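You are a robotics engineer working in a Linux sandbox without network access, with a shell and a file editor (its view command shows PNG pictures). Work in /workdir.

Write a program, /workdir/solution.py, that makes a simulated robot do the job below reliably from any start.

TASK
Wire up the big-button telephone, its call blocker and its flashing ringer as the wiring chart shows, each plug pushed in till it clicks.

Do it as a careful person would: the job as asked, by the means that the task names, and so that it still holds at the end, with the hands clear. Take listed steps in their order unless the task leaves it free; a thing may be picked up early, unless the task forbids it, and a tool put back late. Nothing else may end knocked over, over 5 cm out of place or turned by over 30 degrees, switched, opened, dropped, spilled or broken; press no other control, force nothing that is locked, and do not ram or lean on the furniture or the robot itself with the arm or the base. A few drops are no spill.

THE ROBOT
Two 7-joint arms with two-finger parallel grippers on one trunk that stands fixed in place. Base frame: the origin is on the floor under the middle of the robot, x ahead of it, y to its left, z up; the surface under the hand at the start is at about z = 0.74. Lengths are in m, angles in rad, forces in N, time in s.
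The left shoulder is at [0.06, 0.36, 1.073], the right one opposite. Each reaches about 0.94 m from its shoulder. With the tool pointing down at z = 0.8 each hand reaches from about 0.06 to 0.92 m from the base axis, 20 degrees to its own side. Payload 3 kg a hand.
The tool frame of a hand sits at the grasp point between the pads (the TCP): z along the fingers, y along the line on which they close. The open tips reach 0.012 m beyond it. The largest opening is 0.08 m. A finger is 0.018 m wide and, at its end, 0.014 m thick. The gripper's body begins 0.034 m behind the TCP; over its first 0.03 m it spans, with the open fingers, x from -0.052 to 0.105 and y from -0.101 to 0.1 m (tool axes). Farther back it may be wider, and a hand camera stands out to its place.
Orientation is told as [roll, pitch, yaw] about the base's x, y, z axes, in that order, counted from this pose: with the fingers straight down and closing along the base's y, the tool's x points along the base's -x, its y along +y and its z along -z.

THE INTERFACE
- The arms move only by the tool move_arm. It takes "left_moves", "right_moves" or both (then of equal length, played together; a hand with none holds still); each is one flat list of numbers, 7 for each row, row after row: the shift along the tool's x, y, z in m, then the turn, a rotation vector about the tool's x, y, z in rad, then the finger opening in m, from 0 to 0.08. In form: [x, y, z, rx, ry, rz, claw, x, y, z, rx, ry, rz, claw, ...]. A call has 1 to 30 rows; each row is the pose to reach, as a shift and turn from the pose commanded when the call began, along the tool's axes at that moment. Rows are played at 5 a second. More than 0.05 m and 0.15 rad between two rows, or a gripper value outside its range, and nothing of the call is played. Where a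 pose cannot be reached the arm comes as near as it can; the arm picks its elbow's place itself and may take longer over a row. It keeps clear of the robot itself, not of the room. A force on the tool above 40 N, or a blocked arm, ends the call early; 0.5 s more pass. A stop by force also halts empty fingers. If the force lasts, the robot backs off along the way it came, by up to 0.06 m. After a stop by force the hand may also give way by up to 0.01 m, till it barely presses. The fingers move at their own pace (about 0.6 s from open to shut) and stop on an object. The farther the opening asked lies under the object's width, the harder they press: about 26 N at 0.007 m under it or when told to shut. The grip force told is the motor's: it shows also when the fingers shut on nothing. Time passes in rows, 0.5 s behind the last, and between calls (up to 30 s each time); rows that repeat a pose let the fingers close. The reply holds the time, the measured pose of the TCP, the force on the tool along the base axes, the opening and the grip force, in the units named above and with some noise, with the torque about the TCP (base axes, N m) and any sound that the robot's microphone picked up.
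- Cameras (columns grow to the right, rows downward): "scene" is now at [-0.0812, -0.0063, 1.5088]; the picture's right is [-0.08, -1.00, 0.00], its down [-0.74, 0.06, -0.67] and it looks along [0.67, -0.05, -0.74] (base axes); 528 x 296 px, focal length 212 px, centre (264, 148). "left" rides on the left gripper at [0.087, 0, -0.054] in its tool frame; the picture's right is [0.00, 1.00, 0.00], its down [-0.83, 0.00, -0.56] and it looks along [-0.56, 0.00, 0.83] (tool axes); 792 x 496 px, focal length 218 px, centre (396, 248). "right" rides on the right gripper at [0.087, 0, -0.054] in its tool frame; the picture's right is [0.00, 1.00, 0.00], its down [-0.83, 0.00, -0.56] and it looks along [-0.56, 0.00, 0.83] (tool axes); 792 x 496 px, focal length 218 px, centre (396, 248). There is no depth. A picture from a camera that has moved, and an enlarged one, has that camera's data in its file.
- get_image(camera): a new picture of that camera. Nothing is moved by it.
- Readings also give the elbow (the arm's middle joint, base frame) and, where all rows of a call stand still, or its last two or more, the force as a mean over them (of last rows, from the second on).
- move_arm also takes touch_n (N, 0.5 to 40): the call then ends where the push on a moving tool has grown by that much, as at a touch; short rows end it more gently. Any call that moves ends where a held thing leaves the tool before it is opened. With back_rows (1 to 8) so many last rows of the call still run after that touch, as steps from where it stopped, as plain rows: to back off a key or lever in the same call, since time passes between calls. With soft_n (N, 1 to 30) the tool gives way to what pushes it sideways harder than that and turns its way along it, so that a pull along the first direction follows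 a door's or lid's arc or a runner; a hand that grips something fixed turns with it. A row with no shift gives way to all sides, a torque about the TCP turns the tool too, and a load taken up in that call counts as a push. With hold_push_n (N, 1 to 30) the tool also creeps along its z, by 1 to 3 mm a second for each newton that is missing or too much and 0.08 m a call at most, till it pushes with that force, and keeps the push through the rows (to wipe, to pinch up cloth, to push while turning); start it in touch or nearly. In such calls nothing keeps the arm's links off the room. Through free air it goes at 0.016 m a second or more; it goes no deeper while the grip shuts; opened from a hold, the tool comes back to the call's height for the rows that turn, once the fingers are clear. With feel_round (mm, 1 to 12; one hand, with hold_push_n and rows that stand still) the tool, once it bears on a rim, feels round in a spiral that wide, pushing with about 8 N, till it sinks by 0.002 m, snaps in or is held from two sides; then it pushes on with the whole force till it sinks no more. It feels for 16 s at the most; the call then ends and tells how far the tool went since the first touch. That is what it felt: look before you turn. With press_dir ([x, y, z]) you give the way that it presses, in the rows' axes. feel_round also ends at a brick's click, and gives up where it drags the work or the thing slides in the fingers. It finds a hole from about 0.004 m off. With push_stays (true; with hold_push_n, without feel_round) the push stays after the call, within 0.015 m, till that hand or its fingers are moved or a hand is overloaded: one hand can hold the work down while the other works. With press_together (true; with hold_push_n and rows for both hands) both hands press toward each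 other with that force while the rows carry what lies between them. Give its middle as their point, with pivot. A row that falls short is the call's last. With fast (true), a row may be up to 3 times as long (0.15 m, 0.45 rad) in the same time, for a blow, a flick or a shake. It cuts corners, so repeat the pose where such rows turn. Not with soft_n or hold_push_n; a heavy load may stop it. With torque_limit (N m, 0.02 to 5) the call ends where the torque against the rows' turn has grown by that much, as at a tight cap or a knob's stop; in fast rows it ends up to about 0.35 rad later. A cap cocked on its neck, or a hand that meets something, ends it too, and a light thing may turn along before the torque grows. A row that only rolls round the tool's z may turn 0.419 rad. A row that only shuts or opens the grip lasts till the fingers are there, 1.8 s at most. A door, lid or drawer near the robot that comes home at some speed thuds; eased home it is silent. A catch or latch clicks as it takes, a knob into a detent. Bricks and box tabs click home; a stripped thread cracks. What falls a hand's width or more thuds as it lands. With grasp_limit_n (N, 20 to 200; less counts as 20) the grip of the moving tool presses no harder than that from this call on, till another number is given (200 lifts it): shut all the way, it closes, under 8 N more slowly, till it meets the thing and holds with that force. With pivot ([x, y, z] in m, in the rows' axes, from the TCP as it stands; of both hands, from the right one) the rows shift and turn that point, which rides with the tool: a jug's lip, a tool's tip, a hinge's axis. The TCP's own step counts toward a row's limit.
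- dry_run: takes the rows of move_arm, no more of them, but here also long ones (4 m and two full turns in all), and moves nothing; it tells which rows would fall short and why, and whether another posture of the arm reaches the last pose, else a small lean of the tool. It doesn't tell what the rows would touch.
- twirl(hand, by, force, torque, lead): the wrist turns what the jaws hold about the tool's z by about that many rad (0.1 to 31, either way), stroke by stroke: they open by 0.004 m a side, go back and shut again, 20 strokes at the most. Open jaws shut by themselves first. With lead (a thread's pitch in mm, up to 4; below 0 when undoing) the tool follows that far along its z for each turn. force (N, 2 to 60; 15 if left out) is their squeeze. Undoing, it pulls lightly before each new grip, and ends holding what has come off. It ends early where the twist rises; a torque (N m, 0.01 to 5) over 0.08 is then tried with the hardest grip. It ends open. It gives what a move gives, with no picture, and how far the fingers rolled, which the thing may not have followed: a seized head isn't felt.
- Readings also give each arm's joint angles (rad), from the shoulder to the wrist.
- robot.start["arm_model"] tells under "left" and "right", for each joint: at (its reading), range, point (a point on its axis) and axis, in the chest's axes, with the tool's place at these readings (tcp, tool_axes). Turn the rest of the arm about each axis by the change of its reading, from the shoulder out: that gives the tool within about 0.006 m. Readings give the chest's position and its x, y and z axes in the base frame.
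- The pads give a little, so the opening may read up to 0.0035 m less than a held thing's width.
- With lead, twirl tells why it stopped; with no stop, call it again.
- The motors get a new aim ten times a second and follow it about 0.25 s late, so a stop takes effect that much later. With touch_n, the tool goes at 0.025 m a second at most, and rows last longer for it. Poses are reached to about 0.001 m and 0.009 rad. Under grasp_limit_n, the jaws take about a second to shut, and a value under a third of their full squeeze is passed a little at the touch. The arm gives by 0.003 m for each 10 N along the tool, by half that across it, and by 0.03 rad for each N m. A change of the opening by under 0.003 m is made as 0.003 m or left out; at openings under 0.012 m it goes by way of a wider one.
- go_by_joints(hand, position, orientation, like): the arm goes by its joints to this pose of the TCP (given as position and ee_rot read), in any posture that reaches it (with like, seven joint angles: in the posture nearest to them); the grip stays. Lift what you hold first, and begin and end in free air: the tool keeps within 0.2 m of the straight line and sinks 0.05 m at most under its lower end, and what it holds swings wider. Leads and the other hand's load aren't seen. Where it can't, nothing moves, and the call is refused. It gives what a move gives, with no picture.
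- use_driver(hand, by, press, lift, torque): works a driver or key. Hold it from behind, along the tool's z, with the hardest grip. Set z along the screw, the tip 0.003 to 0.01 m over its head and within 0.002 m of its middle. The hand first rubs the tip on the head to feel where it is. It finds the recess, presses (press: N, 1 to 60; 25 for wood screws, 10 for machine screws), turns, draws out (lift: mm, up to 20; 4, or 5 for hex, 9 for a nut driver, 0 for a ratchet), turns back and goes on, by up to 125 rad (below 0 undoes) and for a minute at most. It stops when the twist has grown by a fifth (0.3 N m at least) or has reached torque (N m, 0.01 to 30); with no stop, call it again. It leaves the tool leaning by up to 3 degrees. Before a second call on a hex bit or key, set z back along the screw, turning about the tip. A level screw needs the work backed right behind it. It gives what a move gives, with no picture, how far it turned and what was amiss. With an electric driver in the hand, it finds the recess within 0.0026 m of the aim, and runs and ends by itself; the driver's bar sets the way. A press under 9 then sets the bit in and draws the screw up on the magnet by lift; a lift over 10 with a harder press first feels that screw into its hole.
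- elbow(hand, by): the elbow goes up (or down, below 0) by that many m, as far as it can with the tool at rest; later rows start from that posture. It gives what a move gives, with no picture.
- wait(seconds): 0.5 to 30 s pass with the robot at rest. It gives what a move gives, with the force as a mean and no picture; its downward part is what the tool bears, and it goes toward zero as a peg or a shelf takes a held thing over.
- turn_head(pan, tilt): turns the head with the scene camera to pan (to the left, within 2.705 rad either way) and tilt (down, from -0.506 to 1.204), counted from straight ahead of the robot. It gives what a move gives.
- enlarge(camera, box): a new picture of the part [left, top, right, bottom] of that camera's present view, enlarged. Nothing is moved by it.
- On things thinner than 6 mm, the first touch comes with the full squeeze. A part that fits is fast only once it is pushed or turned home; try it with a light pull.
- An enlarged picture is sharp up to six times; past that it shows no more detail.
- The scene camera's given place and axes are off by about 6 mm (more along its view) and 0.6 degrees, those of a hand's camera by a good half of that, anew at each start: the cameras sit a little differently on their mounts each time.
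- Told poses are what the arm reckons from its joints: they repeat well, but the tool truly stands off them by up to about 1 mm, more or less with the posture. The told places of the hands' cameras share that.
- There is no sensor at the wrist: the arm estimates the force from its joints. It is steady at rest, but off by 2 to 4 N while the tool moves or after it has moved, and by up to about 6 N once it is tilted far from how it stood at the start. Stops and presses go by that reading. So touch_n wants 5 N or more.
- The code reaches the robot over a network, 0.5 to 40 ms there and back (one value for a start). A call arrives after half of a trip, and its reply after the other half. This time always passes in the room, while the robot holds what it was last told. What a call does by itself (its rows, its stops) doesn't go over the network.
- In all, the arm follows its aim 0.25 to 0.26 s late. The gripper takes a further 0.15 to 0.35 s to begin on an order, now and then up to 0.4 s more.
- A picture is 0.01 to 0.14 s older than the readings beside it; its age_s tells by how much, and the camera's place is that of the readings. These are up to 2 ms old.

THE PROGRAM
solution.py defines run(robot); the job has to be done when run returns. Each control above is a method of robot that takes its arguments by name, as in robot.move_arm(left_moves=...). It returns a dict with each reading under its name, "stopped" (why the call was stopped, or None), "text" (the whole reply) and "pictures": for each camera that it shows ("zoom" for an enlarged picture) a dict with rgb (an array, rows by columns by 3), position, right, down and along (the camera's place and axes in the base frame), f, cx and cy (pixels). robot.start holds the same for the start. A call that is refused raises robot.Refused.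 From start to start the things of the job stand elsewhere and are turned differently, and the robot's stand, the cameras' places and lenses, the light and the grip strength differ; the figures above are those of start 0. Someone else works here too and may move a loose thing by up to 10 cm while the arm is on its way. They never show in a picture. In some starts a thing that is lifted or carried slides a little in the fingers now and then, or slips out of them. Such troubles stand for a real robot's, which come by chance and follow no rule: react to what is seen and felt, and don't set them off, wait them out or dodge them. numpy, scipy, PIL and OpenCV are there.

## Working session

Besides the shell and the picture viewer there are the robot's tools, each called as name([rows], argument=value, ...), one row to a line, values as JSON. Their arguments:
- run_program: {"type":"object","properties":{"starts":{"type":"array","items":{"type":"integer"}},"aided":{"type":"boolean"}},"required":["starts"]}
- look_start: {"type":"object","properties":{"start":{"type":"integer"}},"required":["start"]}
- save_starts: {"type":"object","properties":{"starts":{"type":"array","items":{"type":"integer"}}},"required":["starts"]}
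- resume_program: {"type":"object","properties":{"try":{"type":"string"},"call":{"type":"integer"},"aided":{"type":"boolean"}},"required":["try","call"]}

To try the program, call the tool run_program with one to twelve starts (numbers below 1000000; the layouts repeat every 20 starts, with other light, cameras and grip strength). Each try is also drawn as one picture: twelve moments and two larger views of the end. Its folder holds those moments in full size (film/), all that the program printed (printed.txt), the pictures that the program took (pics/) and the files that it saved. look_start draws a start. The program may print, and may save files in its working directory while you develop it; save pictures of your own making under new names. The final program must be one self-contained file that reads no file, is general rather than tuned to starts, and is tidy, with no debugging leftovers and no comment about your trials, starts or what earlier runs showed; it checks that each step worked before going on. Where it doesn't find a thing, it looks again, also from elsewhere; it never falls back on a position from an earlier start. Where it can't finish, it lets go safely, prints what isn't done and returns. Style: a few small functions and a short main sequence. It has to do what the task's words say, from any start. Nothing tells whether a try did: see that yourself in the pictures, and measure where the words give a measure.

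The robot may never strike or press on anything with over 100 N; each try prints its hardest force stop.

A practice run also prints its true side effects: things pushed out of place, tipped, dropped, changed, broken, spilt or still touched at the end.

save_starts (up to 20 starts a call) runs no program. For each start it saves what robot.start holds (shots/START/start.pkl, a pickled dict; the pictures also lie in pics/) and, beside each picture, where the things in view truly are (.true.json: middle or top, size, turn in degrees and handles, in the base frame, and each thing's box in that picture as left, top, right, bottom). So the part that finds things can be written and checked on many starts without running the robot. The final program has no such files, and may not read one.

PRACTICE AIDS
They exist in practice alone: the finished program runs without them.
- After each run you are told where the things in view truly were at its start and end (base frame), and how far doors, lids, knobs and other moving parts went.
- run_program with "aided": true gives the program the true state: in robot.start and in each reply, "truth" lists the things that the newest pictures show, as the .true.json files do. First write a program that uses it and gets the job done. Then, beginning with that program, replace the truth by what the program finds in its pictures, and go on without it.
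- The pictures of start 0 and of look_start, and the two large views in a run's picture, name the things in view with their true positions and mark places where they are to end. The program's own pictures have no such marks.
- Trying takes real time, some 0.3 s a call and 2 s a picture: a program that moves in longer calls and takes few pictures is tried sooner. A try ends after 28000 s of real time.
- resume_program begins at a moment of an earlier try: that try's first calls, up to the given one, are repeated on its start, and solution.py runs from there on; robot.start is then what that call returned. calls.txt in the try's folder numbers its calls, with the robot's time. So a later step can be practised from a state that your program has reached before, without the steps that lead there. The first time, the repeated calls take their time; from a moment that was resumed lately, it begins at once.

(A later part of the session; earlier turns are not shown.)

```bash
cd /workdir && cat src/c_act.py
```

```text
# ---------------------------------------------------------------- the bench

TILTS = (0.12, 0.3, 0.4)  # forward tilts of the fingers; the greater reach farther and clear the handset
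HOLD_BACK = 0.005  # the TCP grips this far behind the middle of a plug's body
LANE_D, CARRY_H = 0.115, 0.065
DRAG_TILT, PARTING = 0.4, 0.03
RESEATS, MAX_STEPS = 3, 70
PROBES = [(0, 0), (0, -2.2), (0, 2.2), (-2, 0), (2, 0), (0, -4.4), (0, 4.4), (0, 6.6), (0, -6.6)]  # mm aside, up
GRIPPER = np.array([(x, y, -0.034) for x in (-0.018, 0.018) for y in np.arange(-0.1, 0.101, 0.005)]
                   + [(x, y, z) for x, z in ((-0.052, -0.046), (0.087, -0.041)) for y in (-0.018, 0, 0.018)]
                   + [(x, y, z) for x in (-0.009, 0.009) for y, z in
                      ((-0.026, 0.012), (0, 0.012), (0.026, 0.012), (-0.045, -0.012), (0.045, -0.012))])


class Bench:
    """The hands, where the devices stand, which sockets have their plugs and what has been tried."""

    def __init__(self, robot):
        self.hands = [Hand(robot, "left"), Hand(robot, "right")]
        self.row = self.phone = None
        self.wired = set()
        self.unclicked = {}  # wired sockets without a click, and how often each was tried again
        self.attempts, self.last_step = [], None
        self.viewpoints = itertools.cycle((0.0, 0.03, -0.03))

    def frame(self, socket):
        return self.phone if socket.name.startswith("telephone") else self.row

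    def hands_for(self, point):
        return self.hands[::1 if point[1] > 0 else -1]

    def open_sockets(self, lead):
        return [socket for socket in SOCKETS if socket.lead == lead and socket not in self.wired]

    def strike_off(self, socket):
        self.wired.remove(socket)
        self.unclicked.pop(socket, None)

    def anchor(self, lead):
        """Where the cable leaves the socket if one end of the lead is plugged in."""
        ends = [socket for socket in self.wired if socket.lead == lead]
        return self.frame(ends[0]).point(ends[0].s, 0.036, PLUG_H) if ends else None

    def in_socket(self, plug):
        """Whether what looks like a loose plug is one that is plugged in."""
        return any(distance(plug.centre, self.frame(socket).point(socket.s, 0.015, PLUG_H)) < 0.03
                   for socket in self.wired if socket.lead == plug.lead)

    def tried(self, lead, at=None):
        """How often a lead was tackled, anywhere or at one place, since a plug of it last went in."""
        return sum(old.lead == lead and (at is None or distance(old.centre, at) < 0.012) for old in self.attempts)

    def clearance(self, position, yaw, tilt):
        """How far the gripper stays off the devices and the plugs in them."""
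        row, phone = self.row, self.phone
        blocks = [(row, -0.034, 0.034, 0, 0.058), (row, 0.08, 0.365, 0, 0.062), (row, 0.66, 0.78, 0, 0.06),
                  (row, 0.73, 0.77, -0.03, 0.09), (phone, 0.41, 0.61, 0, 0.06), (phone, 0.545, 0.595, -0.008, 0.092)]
        blocks += [(self.frame(socket), socket.s - 0.008, socket.s + 0.008, 0.036, 0.035) for socket in self.wired]
        points = position + GRIPPER @ attitude(yaw, tilt).T
        gaps = []
        for frame, left, right, front, top in blocks:
            s, d, h = frame.place(points).T
            gaps.append(np.max([left - s, s - right, d - front, h - top], axis=0).min())
        return min(gaps)

    def tilts_at(self, socket):
        """The tilts with which the gripper has room at a socket."""
        frame = self.frame(socket)
        room = {tilt: self.clearance(*seated_pose(frame, frame.point(socket.s, 0, SOCKET_H), tilt)) for tilt in TILTS}
        return [tilt for tilt in TILTS if room[tilt] >= min(0.0025, max(room.values()))]

    def hemmed_in(self, part, margin=0.005):
        return self.clearance(*grasp_pose(part, TILTS[0])) < margin

    def hold_on(self, part, tilt, margin=0.005):
        """A pose to grip a part in, clear of the devices; askew if need be, as the jaws straighten it."""
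        position, yaw, tilt = grasp_pose(part, tilt)
        for skew in (0, 0.25, 0.5):
            turned = yaw + np.clip(self.row.yaw - yaw, -skew, skew)
            if self.clearance(position, turned, tilt) > margin:
                return position, turned, tilt
        return None

    def withdraw(self, hand):
        """Lift a hand away from the devices and untwist its arm if need be."""
        s, d, h = self.row.place(hand.position)
        away = self.row.point(s, max(d, 0.17), 0.2)
        if h < 0.17:
            with contextlib.suppress(Setback):
                hand.travel(away, self.row.yaw, 0.0)
        if abs(hand.read("joint angles")[[2, 4]]).max() > 0.8:
            note("unwind", hand.name, hand.read("joint angles"))
            hand.unwind(away, self.row.yaw)
        hand.opening = 0.08

    def look_down(self, hand, s):
        hand.travel(self.row.point(s, 0.06, 0.18), self.row.yaw, -0.2, rest=1)
        return hand.look(self.row.point(s, 0.145), 1.6)

    def survey(self):
        """Map the table from four places, other ones each time; the hands end up out of each other's way."""
        middle, views = 0.375 + next(self.viewpoints), []
        for hand in sorted(self.hands, key=lambda hand: abs(self.row.place(hand.position)[0] - middle)):
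            self.withdraw(hand)
            if hand.name == "right":
                self.phone = find_telephone(hand, self.row)
            views += [self.look_down(hand, middle - hand.side * aside) for aside in (0.15, 0.44)]
        return Map(views, self.row, self.phone)


# ---------------------------------------------------------------- handling

def tips_below(tilt):
    return 0.012 * np.cos(tilt) + 0.009 * abs(np.sin(tilt))


def grasp_pose(part, tilt):
    return part.centre - HOLD_BACK * heading(part.yaw) + (tips_below(tilt) + 0.001 - PLUG_H) * UP, part.yaw, tilt


def hover_pose(part):
    return np.r_[(part.centre + 0.055 * heading(part.yaw))[:2], TRAVEL_Z], part.yaw, -0.05


def seated_pose(frame, mouth, tilt):
    return grasp_pose(Part(None, mouth - BODY_LENGTH / 2 * heading(frame.yaw), frame.yaw, None), tilt)


def touch_down(hand, position, yaw, tilt):
    """Lower the fingertips till they touch; returns how far above the table that was."""
    hand.travel(position + 0.06 * UP, yaw, tilt)
    hand.go(position + 0.018 * UP, touch_n=SNAG_N)
    if not hand.shift(-0.021 * UP, rows=11, touch_n=6):
        hand.shift(-0.002 * UP, rows=2, touch_n=5)
    return hand.position[2] + 0.001 - position[2]


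def rise(hand):
    hand.shift(max(TABLE_Z + 0.075 - hand.position[2], 0.001) * UP, rows=3, touch_n=SNAG_N)
    hand.shift(max(TRAVEL_Z - hand.position[2], 0.001) * UP, rows=5)


def look_closely(bench, hand, part, yaw):
    """The same part as seen from close above."""
    hand.travel(*hover_pose(part._replace(yaw=yaw)), rest=1)
    close = Map([hand.look(part.centre, 1.6)], bench.row, bench.phone)
    if part.width == CABLE_WIDTH:
        seen = [piece._replace(yaw=part.yaw + wrap(2 * (piece.yaw - part.yaw)) / 2) for piece in close.cable(part.lead)]
    else:
        seen = [plug._replace(yaw=part.yaw + wrap(plug.yaw - part.yaw)) for plug in close.plugs(part.lead)]
    found = min(seen, key=lambda other: distance(other.centre, part.centre), default=None)
    note("close", found and (bench.row.place(found.centre), found.yaw - bench.row.yaw, close.clutter(found)), image=crop_map(close, seen, part))
    if not found or distance(found.centre, part.centre) > 0.02 or abs(found.yaw - part.yaw) > 0.6:
        raise Setback(f"the {part.lead} lead does not lie as it seemed")
    return found


def pick(bench, hand, part, tilt, squarely=False):
    """Take a part by its sides and lift it; returns the height at which it was gripped."""
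    hand.opening = part.width + 0.008
    part = look_closely(bench, hand, part, part.yaw)
    pose = bench.hold_on(part, tilt, 0.002)
    if not pose:
        raise Setback(f"the {part.lead} lead lies too near to the devices")
    hand.opening += 0.022 * abs(pose[1] - part.yaw)
    excess = touch_down(hand, *pose)
    if excess > (0.0025 if squarely else 0.4 * part.width + 0.0005):
        note("excess", excess)
        raise Setback(f"something is in the way of the fingers at the {part.lead} lead")
    hand.shift(0.0007 * UP)
    gap = hand.grip(0)
    note("grip", excess, pose[1] - part.yaw, gap, hand.read("gripper_force"), bench.row.place(hand.position))
    if abs(gap + 0.001 - part.width) > 0.002:
        raise Setback(f"the fingers did not close on the {part.lead} lead")
    s, d, h = bench.row.place(hand.position)
    hand.go(bench.row.point(s, d, CARRY_H), touch_n=SNAG_N)
    return h


def put_down(hand):
    """Set what the hand holds on the table and lift the open fingers off it."""
    if hand.holding:
        hand.shift((TABLE_Z + tips_below(hand.tilt) + 0.004 - hand.position[2]) * UP, rows=14, touch_n=6)
    if hand.opening < 0.02:
        hand.grip(0.022)
    if hand.position[2] < TRAVEL_Z - 0.005:
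        rise(hand)


def carry(bench, hand, place, yaw):
    """Take what is held low over the table, first away from the devices, and stop if it snags."""
    s, d, _ = bench.row.place(hand.position)
    to_s, to_d, _ = bench.row.place(place)
    if d < LANE_D - 0.02:
        hand.go(bench.row.point(s + 0.3 * (to_s - s), min(LANE_D, to_d), CARRY_H), touch_n=SNAG_N)
    hand.go(bench.row.point(to_s, to_d, CARRY_H), yaw, touch_n=SNAG_N)


def drag_pose(point, yaw, tilt):
    """The pose that puts the lowest edge of the shut fingertips on the table at a point."""
    edge = 0.012 * np.sin(tilt) - np.copysign(0.009, tilt) * np.cos(tilt)
    return point - edge * heading(yaw) + (tips_below(tilt) + 0.001 - PLUG_H) * UP, yaw, tilt


def drag(hand, pose, way):
    """Draw the shut fingertips along just above the table, or bearing lightly on what they came down on."""
    hand.opening = 0
    excess = touch_down(hand, *pose)
    if excess > 0.005:
        stopped = hand.shift(way, rows=16, hold_push_n=4, press_dir=(hand.axes.T @ -UP).tolist())
    else:
        hand.shift(0.002 * UP)
        stopped = hand.shift(way, rows=16, touch_n=SNAG_N)
    note("drag", excess, bool(stopped))
    hand.shift(0.005 * UP - 0.002 * way / np.linalg.norm(way))
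    rise(hand)


def probe(hand, frame, home, tip, offset):
    """Offer the plug gently, a little off the socket's middle; returns how far its tip went in."""
    ahead = heading(frame.yaw)
    hand.shift(min((home - hand.position) @ ahead - tip - 0.005, 0) * ahead)
    for _ in range(2):
        hand.go(home - (tip + 0.007) * ahead + np.array(offset) @ frame.axes[::2] / 1000, rest=1)
    if not hand.holding:
        raise Setback("the plug slipped out of the fingers")
    hand.shift((tip + 0.006) * ahead, rows=9, touch_n=9)
    note("probe", offset, frame.place(hand.position) - frame.place(home), hand.read("contact_force"))
    return tip - (home - hand.position) @ ahead


def find_mouth(hand, frame, home, tip):
    """Feel the tip of the held plug into the socket; returns whether it went in."""
    hand.go(home - (tip + 0.012) * heading(frame.yaw), touch_n=SNAG_N)
    depths = {}
    for offset in PROBES:
        depths[offset] = probe(hand, frame, home, tip, offset)
        if hand.clicked or depths[offset] > 0.002:
            return True
    face = np.median(list(depths.values()))
    return probe(hand, frame, home, tip, max(depths, key=depths.get)) > face + 0.0015


def wiggle(hand, frame):
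    """Ease a plug that binds, by a small spiral across the push."""
    radii = np.r_[np.linspace(0.0005, 0.003, 26), 0, 0]
    spiral = [radius * heading(0.9 * step) @ frame.axes[[0, 2, 1]] for step, radius in enumerate(radii)]
    return hand.play([[*hand.axes.T @ offset, 0, 0, 0, hand.opening] for offset in spiral])


def push(hand, frame, limit):
    """Push on, yielding sideways, till it clicks, stands firm or reaches a limit; returns whether it stood firm."""
    ahead, firm = heading(frame.yaw), 0
    for _ in range(70):
        force = hand.read("contact_force")
        if hand.clicked or firm >= 2 or (limit - hand.position) @ ahead < 0:
            break
        if -force @ ahead > PUSH_N:
            firm += 2 if wiggle(hand, frame) else 1
        elif hand.shift(0.001 * ahead + 0.0003 * (force - force @ ahead * ahead), rest=1):
            firm = 2
    note("push", hand.clicked, firm, (hand.position - limit) @ ahead, frame.axes @ hand.read("contact_force"))
    hand.shift(0.00025 * hand.read("contact_force"), rows=2)
    return firm >= 2


def press_from_behind(hand, frame, width):
    """Let the plug find its own line in the socket, and press on its back with a finger each side of the cable."""
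    ahead, d = heading(frame.yaw), frame.place(hand.position)[1]
    level = SOCKET_H + 0.012 * np.cos(hand.tilt) - 0.009 * np.sin(hand.tilt)
    behind = hand.position - 0.036 * ahead
    hand.grip(width + 0.006)
    hand.shift(-0.036 * ahead, rows=4, touch_n=SNAG_N)
    for lower in (0.001, 0.003, -0.001):
        for _ in range(2):
            hand.go(np.r_[behind[:2], frame.origin[2] + level - lower], rest=1)
        hand.grip(0.0085)
        hand.shift(0.03 * ahead, rows=14, touch_n=8)
        firm = push(hand, frame, frame.point(0, d + 0.004))
        note("press", hand.clicked, firm, frame.place(hand.position)[1] - d, hand.read("finger_gap"))
        if hand.clicked or not firm:
            return
        behind = hand.position - 0.004 * ahead


def seat(bench, hand, socket):
    """Push the held plug, whose tip is in its socket, till it clicks, and let it go."""
    frame, kind = bench.frame(socket), LEADS[socket.lead]
    bench.wired.add(socket)
    bench.unclicked.setdefault(socket, 0)
    push(hand, frame, hand.position + 0.042 * heading(frame.yaw))
    if not hand.clicked:
        press_from_behind(hand, frame, kind.width)
    if hand.clicked:
        del bench.unclicked[socket]
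        bench.attempts = [old for old in bench.attempts if old.lead != socket.lead]
    hand.grip(kind.width + 0.009)
    hand.shift(-0.006 * heading(frame.yaw))
    rise(hand)


def reseat(bench, socket):
    """Take hold again of a plug that has not clicked, and draw it out; push it on where the device would come along."""
    frame, width = bench.frame(socket), LEADS[socket.lead].width
    bench.unclicked[socket] += 1
    mouth = frame.point(socket.s, 0.005, SOCKET_H)
    hand = bench.hands_for(mouth)[0]
    position, yaw, tilt = seated_pose(frame, mouth, bench.tilts_at(socket)[0])
    hand.opening, hand.clicked = width + 0.016, False
    hand.travel(position + 0.04 * UP, yaw, tilt)
    hand.go(position, touch_n=8)
    note("reseat", socket.name)
    if abs(hand.grip(0) - width) > 0.003:
        raise Setback(f"the fingers did not close on the plug in {socket.name}")
    if frame is bench.phone or bench.unclicked[socket] % 2:
        return seat(bench, hand, socket)
    if not hand.shift(-0.05 * heading(yaw), rows=14, touch_n=PUSH_N) and hand.holding:
        bench.strike_off(socket)
< truncated lines 321-368 >
... (abs(askew) < 1.3))
    while bench.hemmed_in(moved, 0.02) and row.place(moved.centre)[1] < 0.18:
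        moved = moved._replace(centre=moved.centre + 0.002 * out)
    if (start - plug.centre) @ out > 0.016 or row.place(moved.centre)[1] > 0.2:
        raise NoWay(f"the {plug.lead} plug cannot be drawn out")
    note("rake", plug.lead, row.place(start)[:2], (moved.centre - start) @ out)
    drag(bench.hands_for(start)[0], drag_pose(start, row.yaw, DRAG_TILT), ((moved.centre - start) @ out - 0.006) * out)


def partings(bench, job):
    """Ways to slide the plug, or one that lies against it, sideways off the other; each with its cost."""
    plugs = [job.plug] + job.others
    for other, turn in itertools.product(job.others, (np.pi / 2, -np.pi / 2)):
        for mover, stayer in ((job.plug, other), (other, job.plug)):
            aside = heading(mover.yaw + turn)
            moved = mover._replace(centre=mover.centre + PARTING * aside)
            after = [moved if plug is mover else plug for plug in plugs]
            if (mover.width and crowded(job.plug, [other]) and (mover.centre - stayer.centre) @ aside > -0.003
                    and 0.04 < bench.row.place(moved.centre)[1] < 0.225):
                yield (2 * crowded(after[0], after[1:]) + crowded(moved, [plug for plug in after if plug is not moved])
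                       + 1.5 * bench.hemmed_in(moved) + 3 * fenced(bench, moved, job.socket, finished(bench), 0.015)
                       + 2 * bench.tried(None, mover.centre)), mover, turn


def separate(bench, job):
    """Make room for a finger between two plugs that lie side by side."""
    for cost, mover, turn in sorted(partings(bench, job), key=lambda parting: parting[0]):
        aside, hand = heading(mover.yaw + turn), bench.hands_for(mover.centre)[0]
        yaw = bench.row.yaw + wrap(2 * (mover.yaw + turn - bench.row.yaw)) / 2
        tilt = -DRAG_TILT * (aside @ heading(yaw))
        path = [drag_pose(mover.centre + way * aside, yaw, tilt) for way in (-0.005, PARTING)]
        if min(bench.clearance(*pose) for pose in path) > 0.005 and hand.reaches(path):
            note("part", mover.lead, cost, tilt)
            bench.attempts.append(mover._replace(lead=None))
            mover = look_closely(bench, hand, mover, yaw)
            return drag(hand, drag_pose(mover.centre - 0.005 * aside, yaw, tilt), PARTING * aside)
    raise NoWay(f"the {job.plug.lead} plug cannot be parted from the others")


def move_by_body(bench, job):
    """Take the plug and lay it in a better place."""
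    tilts = [tilt for tilt in TILTS if bench.hold_on(job.plug, tilt)]
    lay_elsewhere(bench, job, [(0, job.plug, tilt) for tilt in tilts[:1]])


def move_by_cable(bench, job):
    """Pinch the cable behind a plug that cannot be taken, and lay the plug in a better place."""
    anchor, holds = bench.anchor(job.plug.lead), []
    for piece, turn in itertools.product(job.table.cable(job.plug.lead), (0, np.pi)):
        piece = piece._replace(yaw=wrap(piece.yaw + turn))
        apart = distance(piece.centre, job.plug.centre)
        raised = anchor is not None and distance(piece.centre, anchor) < 0.08
        if 0.03 < apart < 0.25 and abs(piece.yaw - bench.row.yaw) < 2 and not (raised or bench.hemmed_in(piece)):
            holds.append((15 * apart + 2 * job.table.clutter(piece) + 5 * crowded(piece, job.others)
                          + 5 * fenced(bench, piece, job.socket, finished(bench), 0.005)
                          + 2 * bench.tried(None, piece.centre), piece, 0.0))
    lay_elsewhere(bench, job, sorted(holds, key=lambda hold: hold[0])[:4])


def lay_elsewhere(bench, job, holds):
    """Carry out the best move that a hand can make with one of the holds."""
    moves = [(cost + more, part, target, tilt) for cost, part, tilt in holds for more, target in places(bench, job, part)]
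    for cost, part, target, tilt in sorted(moves, key=lambda move: move[0])[:30]:
        for hand in bench.hands_for(part.centre):
            if hand.reaches([hover_pose(part), grasp_pose(part, tilt), grasp_pose(target, tilt)]):
                note("tug" if part.width == CABLE_WIDTH else "move", cost, bench.row.place(part.centre)[:2], bench.row.place(target.centre)[:2], target.yaw - part.yaw)
                bench.attempts.append(part._replace(lead=None))
                pick(bench, hand, part, tilt)
                carry(bench, hand, grasp_pose(target, tilt)[0], target.yaw)
                return put_down(hand)
    raise NoWay(f"the {job.plug.lead} lead offers no hold")


def places(bench, job, part):
    """Where a held part could be laid so that the plug lies well, each with its cost."""
    plug, row, anchor = job.plug, bench.row, bench.anchor(job.plug.lead)
    earlier = list(LEADS)[:list(LEADS).index(plug.lead)] + finished(bench)
    slack = LEADS[plug.lead].length - 0.08 - distance(part.centre, plug.centre)
    pull = 0.13 * heading(plug.yaw) * draped(bench, job) * (part is plug)
    for s, d, turn in itertools.product(row.place(plug.centre)[0] + np.arange(-0.15, 0.16, 0.025),
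                                        np.arange(0.07, 0.22, 0.018), (0, -0.5, 0.5, -1.1, 1.1)):
        laid = plug._replace(centre=row.point(s, d, PLUG_H), yaw=wrap(plug.yaw + turn))
        target = part._replace(centre=laid.centre + Rotation.from_rotvec(turn * UP).apply(part.centre - plug.centre),
                               yaw=part.yaw + turn)
        way = laid.centre - plug.centre
        taut = anchor is not None and distance(target.centre, anchor) > max(slack, distance(part.centre, anchor))
        on_table = -0.13 < s < 0.9 and all(row.place(point)[1] < 0.235
                                           for point in (target.centre, laid.centre - 0.06 * heading(laid.yaw)))
        if (on_table and np.linalg.norm(way) > 0.025 and not taut
                and not bench.hemmed_in(target) and not bench.hemmed_in(laid, 0.015)):
            yield (5 * distance(way, pull) + 4 * max(-way @ heading(plug.yaw), 0) + 3 * abs(s - job.socket.s)
                   + 0.5 * abs(turn) + 5 * max(abs(laid.yaw - row.yaw) - 1.6, 0) + job.table.clutter(laid)
                   + 4 * crowded(laid, job.others) + crowded(laid, job.others, 0.015)
                   + 6 * fenced(bench, laid, job.socket, earlier, 0.048)), target


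# ---------------------------------------------------------------- choosing

def finished(bench):
    return [lead for lead in LEADS if not bench.open_sockets(lead)]


def crowded(part, plugs, margin=0.0):
    """On how many of these plugs a finger would come down beside a part."""
    axes, count = np.array([heading(part.yaw), heading(part.yaw + np.pi / 2)]), 0
    for other in plugs:
        line = other.centre + np.linspace(-0.014, 0.022, 7)[:, None] * heading(other.yaw)
        along, across = abs((line - part.centre) @ axes.T + [HOLD_BACK, 0]).T - other.width / 2 - margin
        count += int(((along < 0.009) & (across < part.width / 2 + 0.017)).any())
    return count


def fenced(bench, part, socket, leads, margin):
    """Whether the loop of one of these leads, plugged in, cuts a part off from its socket."""
    s, d, _ = bench.row.place(part.centre)
    for lead in leads:
        left, right = (other.s for other in SOCKETS if other.lead == lead)
        if not left <= socket.s <= right:
            for at, extra in ((s, margin), ((s + socket.s) / 2, 0.005)):
                if np.hypot((2 * at - left - right) / (right - left + 2 * extra), d / (LEADS[lead].loop + extra)) < 1:
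                    return True
    return False


def runs_off(bench, job, border):
    """Whether a lead that nothing holds leaves the map at a border, with its other plug not to be seen."""
    lead = job.plug.lead
    return (bench.anchor(lead) is None and all(other.lead != lead for other in job.others)
            and any(abs(bench.row.place(piece.centre)[1] - border) < 0.025
                    and distance(piece.centre, job.plug.centre) > 0.04 for piece in job.table.cable(lead)))


def dangles(bench, job):
    return runs_off(bench, job, TABLE_D)


def draped(bench, job):
    """Whether the other end of the lead seems to lie on or between the devices."""
    return bench.tried(job.plug.lead) < 3 and runs_off(bench, job, 0.02) and not dangles(bench, job)


def hidden_end(bench, table, lead):
    """Follow a cable to where its plug, which is not seen, must be."""
    points = [piece.centre for piece in table.cable(lead)]
    anchor = bench.anchor(lead)
    chain = points[len(points) // 2:][:1] if anchor is None else [anchor]
    while points:
        points.sort(key=lambda point: distance(point, chain[-1]))
        if distance(points[0], chain[-1]) > 0.06:
            break
        chain.append(points.pop(0))
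    if len(chain) < 4:
        return None
    way = chain[-1] - chain[-4]
    yaw = np.arctan2(way[1], way[0])
    return Part(lead, chain[-1] + 0.08 * heading(yaw), yaw, 0.0)


def list_jobs(bench, table):
    """A job for each loose plug; the left end of a lead goes to its left socket."""
    plugs, jobs = [], []
    for lead in LEADS:
        wanted = len(bench.open_sockets(lead))
        if wanted:
            seen = [plug for plug in table.plugs(lead) if not bench.in_socket(plug)][:wanted]
            plugs += seen or filter(None, [hidden_end(bench, table, lead)])
    for plug in plugs:
        sockets = bench.open_sockets(plug.lead)
        job = Job(plug, sockets[-1], table, [other for other in plugs if other is not plug])
        mate = next((other.centre for other in job.others if other.lead == plug.lead), plug.centre - heading(plug.yaw))
        leftmost = (plug.centre - mate) @ bench.row.axes[0] < 0
        jobs.append(job._replace(socket=sockets[0]) if leftmost and not dangles(bench, job) else job)
    return jobs


def obstructed(job):
    return crowded(job.plug, job.others) > 0 or job.table.covered(job.plug) > 0.6


def effort(bench, job):
    """An end that pulls its lead along is better to begin with than one that pushes it, or one at the telephone."""
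    plug, frame = job.plug, bench.frame(job.socket)
    backwards = (plug.centre - frame.point(job.socket.s, 0.1)) @ heading(plug.yaw)
    return np.clip(25 * backwards, 0, 3) + (frame is bench.phone) + obstructed(job) + bench.tried(plug.lead, plug.centre)


def choose(bench, jobs):
    """The next job, and whether its plug only has to make way for the loop of another lead."""
    for job in jobs:
        if job.plug.width and dangles(bench, job) and bench.tried(job.plug.lead) < 6:
            return job, False
    lead = min((job.plug.lead for job in jobs), key=lambda lead: bench.tried(lead) // 10)
    in_the_way = [job for job in jobs if job.plug.width and bench.tried(job.plug.lead) < 8
                  and fenced(bench, job.plug, job.socket, [lead], 0.035)
                  and bench.tried(job.plug.lead, job.plug.centre) < (2 if bench.anchor(lead) is None else 4)]
    own = [job for job in jobs if job.plug.lead == lead]
    return min(in_the_way or own, key=lambda job: effort(bench, job)), bool(in_the_way)


def tackle(bench, job, making_way):
    """Take a plug a step on, in another way each time that it is still found as it was."""
    plug = job.plug
    note("chosen", plug.lead + "*" * making_way, *bench.row.place(plug.centre), plug.yaw - bench.row.yaw, job.table.covered(plug))
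    if not plug.width:
        ways = [move_by_cable]
    elif fenced(bench, plug, job.socket, finished(bench), 0.005):
        ways = [move_by_cable] * 3 + [rake, connect]
    elif not any(bench.hold_on(plug, tilt) for tilt in TILTS):
        ways = [rake, rake, move_by_cable]
    elif dangles(bench, job):
        ways = [separate] * crowded(plug, job.others) + [connect, connect, move_by_cable]
    elif crowded(plug, job.others):
        ways = [separate, separate, move_by_body, move_by_cable, rake]
    elif obstructed(job) and bench.last_step != (move_by_body, plug.lead):
        ways = [move_by_body, move_by_cable, connect, rake]
    elif draped(bench, job) or job.table.clutter(plug) > 0.6 and bench.tried(plug.lead) < 4:
        ways = [move_by_body, connect]
    else:
        ways = [connect, move_by_body, move_by_cable, rake]
    ways = [way for way in ways if not (making_way and way is connect)]
    first = (bench.tried(plug.lead, plug.centre) + bench.tried(plug.lead) // 7) % len(ways)
    bench.attempts.append(plug)
    for way in dict.fromkeys(ways[first:] + ways[:first]):
        with contextlib.suppress(NoWay):
            bench.last_step = None
            way(bench, job)
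            bench.last_step = way, plug.lead
            return


def check_sockets(bench, table):
    """Strike off the sockets that no longer show their plugs."""
    for socket in list(bench.wired):
        frame = bench.frame(socket)
        share = table.seated(socket.lead, frame.point(socket.s, np.linspace(0.016, 0.03, 8), SOCKET_H + 0.003))
        if share < 0.6: note("doubt", socket.name, share)
        if share < 0.35 or bench.unclicked.get(socket, RESEATS) < RESEATS:
            hand = bench.hands[int(socket.s > 0.375)]
            parked = hand.position, hand.yaw, hand.tilt
            with contextlib.suppress(Setback):
                locate_socket(hand, socket, frame)
                note("unwired", socket.name)
                bench.strike_off(socket)
            hand.travel(*parked)


# ---------------------------------------------------------------- main sequence

def set_up(bench):
    for hand in bench.hands:
        calibrate(hand)
    bench.row = find_row(bench.hands)


def work_on(bench):
    """Look the table over and take one step; returns False once every socket has its plug."""
    table = bench.survey()
    check_sockets(bench, table)
    jobs = list_jobs(bench, table)
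    note("survey", image=draw_map(table, [job.plug for job in jobs])[0], data=state(bench, table))
    halfway = [socket for socket, count in bench.unclicked.items() if count < RESEATS]
    if halfway:
        reseat(bench, halfway[0])
    elif jobs:
        tackle(bench, *choose(bench, jobs))
    else:
        return len(bench.wired) < len(SOCKETS)
    return True


def report(bench):
    for socket in SOCKETS:
        if socket not in bench.wired:
            print(f"Not done: the {socket.lead} lead is not plugged into {socket.name}.")
        elif socket in bench.unclicked:
            print(f"Not done: the {socket.lead} plug in {socket.name} has not clicked.")
    if len(bench.wired) == len(SOCKETS) and not bench.unclicked:
        print("Done: all ten plugs have clicked in.")


def run(robot):
    robot = Spy(robot)
    bench = Bench(robot)
    for _ in range(MAX_STEPS):
        try:
            if bench.row is None:
                set_up(bench)
            if not work_on(bench):
                break
        except (Setback, robot.Refused) as setback:
            note("SETBACK", setback)
            for hand in bench.hands:
                put_down(hand)
    note("end", len(bench.wired), len(bench.unclicked))
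    report(bench)
```

```bash
cd /workdir && sed -n 318,372p src/c_act.py; cat src/dev.py; cat sv.py; ls runs/030_start117 | head -50
```

```text
        return seat(bench, hand, socket)
    if not hand.shift(-0.05 * heading(yaw), rows=14, touch_n=PUSH_N) and hand.holding:
        bench.strike_off(socket)
    put_down(hand)


# ---------------------------------------------------------------- ways to tackle a plug

Job = namedtuple("Job", "plug socket table others")  # a plug, its socket, the map and the other loose plugs


def connect(bench, job):
    """Find the socket, fetch the plug and click it in."""
    plug, socket = job.plug, job.socket
    frame, (hand, tilt) = bench.frame(socket), plan_connection(bench, job)
    ahead = heading(frame.yaw)
    home = seated_pose(frame, locate_socket(hand, socket, frame), tilt)[0]
    grip_h = pick(bench, hand, plug, tilt, squarely=bench.tried(plug.lead) < 5 and not dangles(bench, job))
    home[2] = bench.row.origin[2] + grip_h + SOCKET_H - PLUG_H
    carry(bench, hand, frame.point(socket.s, LANE_D), frame.yaw)
    hand.clicked = False
    if not find_mouth(hand, frame, home, LEADS[plug.lead].tip):
        hand.shift(-0.05 * ahead, rows=5, touch_n=SNAG_N)
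        raise Setback(f"the plug did not go into {socket.name}")
    seat(bench, hand, socket)


def plan_connection(bench, job):
    """A hand and a tilt that serve both at the plug and at its socket."""
    frame = bench.frame(job.socket)
    mouth = frame.point(job.socket.s, 0, SOCKET_H)
    for hand, tilt in itertools.product(bench.hands_for(mouth), bench.tilts_at(job.socket)):
        hold = bench.hold_on(job.plug, tilt)
        path = [hover_pose(job.plug), hold, (frame.point(job.socket.s, LANE_D, CARRY_H), frame.yaw, tilt),
                seated_pose(frame, mouth + 0.02 * heading(frame.yaw), tilt)]
        if hold and hand.reaches(path):
            note("connect", hand.name, job.socket.name, tilt)
            return hand, tilt
    raise NoWay(f"no hand gets the {job.plug.lead} plug to {job.socket.name}")


def rake(bench, job):
    """Draw a plug away from the devices with the backs of the shut fingers."""
    plug, row = job.plug, bench.row
    out = row.axes[1]
    start = plug.centre - 0.016 * out
    while bench.clearance(*drag_pose(start, row.yaw, DRAG_TILT)) < 0.003:
        start = start + 0.001 * out
    askew = plug.yaw - row.yaw
    moved = plug._replace(centre=plug.centre + 0.02 * out,
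                          yaw=plug.yaw + np.clip(2 * askew, -0.3, 0.3) * (abs(askew) < 1.3))
    while bench.hemmed_in(moved, 0.02) and row.place(moved.centre)[1] < 0.18:
        moved = moved._replace(centre=moved.centre + 0.002 * out)
    if (start - plug.centre) @ out > 0.016 or row.place(moved.centre)[1] > 0.2:
        raise NoWay(f"the {plug.lead} plug cannot be drawn out")


# ---- dev hooks
import pickle, time
np.set_printoptions(precision=4, suppress=True, linewidth=200)
_N = [0]
_ROBOT = [None]
def note(*a, image=None, data=None):
    _N[0] += 1
    a = [round(float(v), 4) if isinstance(v, (float, np.floating)) else v for v in a]
    print('[%d c%d]' % (_N[0], _ROBOT[0].calls if _ROBOT[0] else 0), *a, file=open('log.txt', 'a'))
    if image is not None:
        cv2.imwrite('n%03d_%s.jpg' % (_N[0], a[0]), np.clip(image[..., ::-1] if image.ndim == 3 else image, 0, 255).astype(np.uint8))
    if data is not None:
        pickle.dump(data, open('d%03d_%s.pkl' % (_N[0], a[0]), 'wb'))
def vdict(v):
    return dict(vars(v))
class Spy:
    def __init__(s, r):
        s.r = r; s.start = r.start; s.Refused = r.Refused; s.calls = 0; s.truth = r.start.get('truth'); _ROBOT[0] = s
    def __getattr__(s, k):
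        f = getattr(s.r, k)
        def g(**kw):
            r = f(**kw); s.calls += 1; s.text = r.get('text', '')
            if 'truth' in r: s.truth = r['truth']
            if r.get('heard'): note('heard', r['heard'])
            if r.get('stopped') and 'as much as was asked' not in r['stopped']: note('stopped', r['stopped'])
            return r
        return g
def draw_map(m, plugs=()):
    pal = {'grey': (140, 140, 140), 'white': (255, 255, 255), 'black': (0, 160, 0), 'red': (255, 40, 40), 'blue': (60, 90, 255)}
    g = m.tone[..., 0]; rb = m.tone[..., 1] + 1.0; q = m.tone[..., 2]
    im = np.dstack([np.exp(4.5 + g + (q + rb) / 2), np.exp(4.5 + g), np.exp(4.5 + g + (q - rb) / 2)]).astype(np.float32) - 8
    im = np.ascontiguousarray(np.clip(im, 0, 255).astype(np.uint8))
    for p in plugs:
        def px(x): return tuple(((m.row.place(x)[:2] - [TABLE_S[0], 0]) * 1000).round().astype(int).tolist())
        cv2.line(im, px(p.centre), px(p.centre + 0.035 * heading(p.yaw)), (0, 255, 0), 1)
        x, y = px(p.centre); cv2.circle(im, (x, y), 2, (0, 255, 0), -1)
        cv2.putText(im, '%.2f %.1f' % (m.fits.get(id(p), 0), m.clutter(p)), (x - 30, y + 24), 0, 0.38, (255, 255, 0), 1)
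    cl = sum(m.colours[c][..., None] * np.float32(pal[c]) for c in pal) + (m.things * (1 - sum(m.colours.values())))[..., None] * np.float32([200, 0, 200])
    return im, cl
def crop_map(m, plugs, at):
    a, b = draw_map(m, plugs)
    x, y = ((m.row.place(at.centre)[:2] - [TABLE_S[0], 0]) * 1000).astype(int)
    x0 = max(x - 80, 0)
    return cv2.resize(np.hstack([a[:, x0:x0 + 160], b[:, x0:x0 + 160]]), None, fx=2, fy=2)
def state(bench, table):
    return ([dict(vdict(v), rgb=cv2.imencode('.jpg', v.rgb, [1, 95])[1]) for v in table.views], vars(bench.row), vars(bench.phone), [tuple(s) for s in bench.wired])
MAX_STEPS = 45
import sys,glob,cv2,numpy as np
fs=sorted(glob.glob(f'/workdir/runs/{sys.argv[1]}/n*_survey.jpg')+glob.glob(f'/workdir/runs/{sys.argv[1]}/n*_end.jpg'),key=lambda f:int(f.split('/n')[-1].split('_')[0]))
a=int(sys.argv[2]) if len(sys.argv)>2 else 0; b=int(sys.argv[3]) if len(sys.argv)>3 else a+12
ims=[]
for f in fs[a:b]:
    im=cv2.imread(f)[:,20:1170]; im=cv2.resize(im,None,fx=.72,fy=.72,interpolation=cv2.INTER_AREA); cv2.putText(im,f.split('/n')[-1][:4],(2,14),0,.5,(255,255,255),1); im[-2:]=0; ims.append(im)
if len(ims)%2: ims.append(ims[0]*0)
n=len(ims)//2
cv2.imwrite('/workdir/tmp/v.png',np.hstack([np.vstack(ims[:n]),np.vstack(ims[n:])])); print(len(fs))
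calls.txt
d010_survey.pkl
d016_survey.pkl
d028_survey.pkl
d034_survey.pkl
d040_survey.pkl
d052_survey.pkl
d058_survey.pkl
d070_survey.pkl
d076_survey.pkl
d083_survey.pkl
d089_survey.pkl
d095_survey.pkl
d116_survey.pkl
d121_survey.pkl
d133_survey.pkl
d138_survey.pkl
d143_survey.pkl
d150_survey.pkl
d155_survey.pkl
d169_survey.pkl
d181_survey.pkl
d194_survey.pkl
d200_survey.pkl
d212_survey.pkl
d225_survey.pkl
d228_survey.pkl
d231_survey.pkl
d235_survey.pkl
d238_survey.pkl
d242_survey.pkl
d245_survey.pkl
d248_survey.pkl
d251_survey.pkl
d259_survey.pkl
d262_survey.pkl
d265_survey.pkl
d269_survey.pkl
d272_survey.pkl
d275_survey.pkl
d282_survey.pkl
d285_survey.pkl
d289_survey.pkl
d292_survey.pkl
d295_survey.pkl
d298_survey.pkl
film
film.png
log.txt
n010_survey.jpg
```

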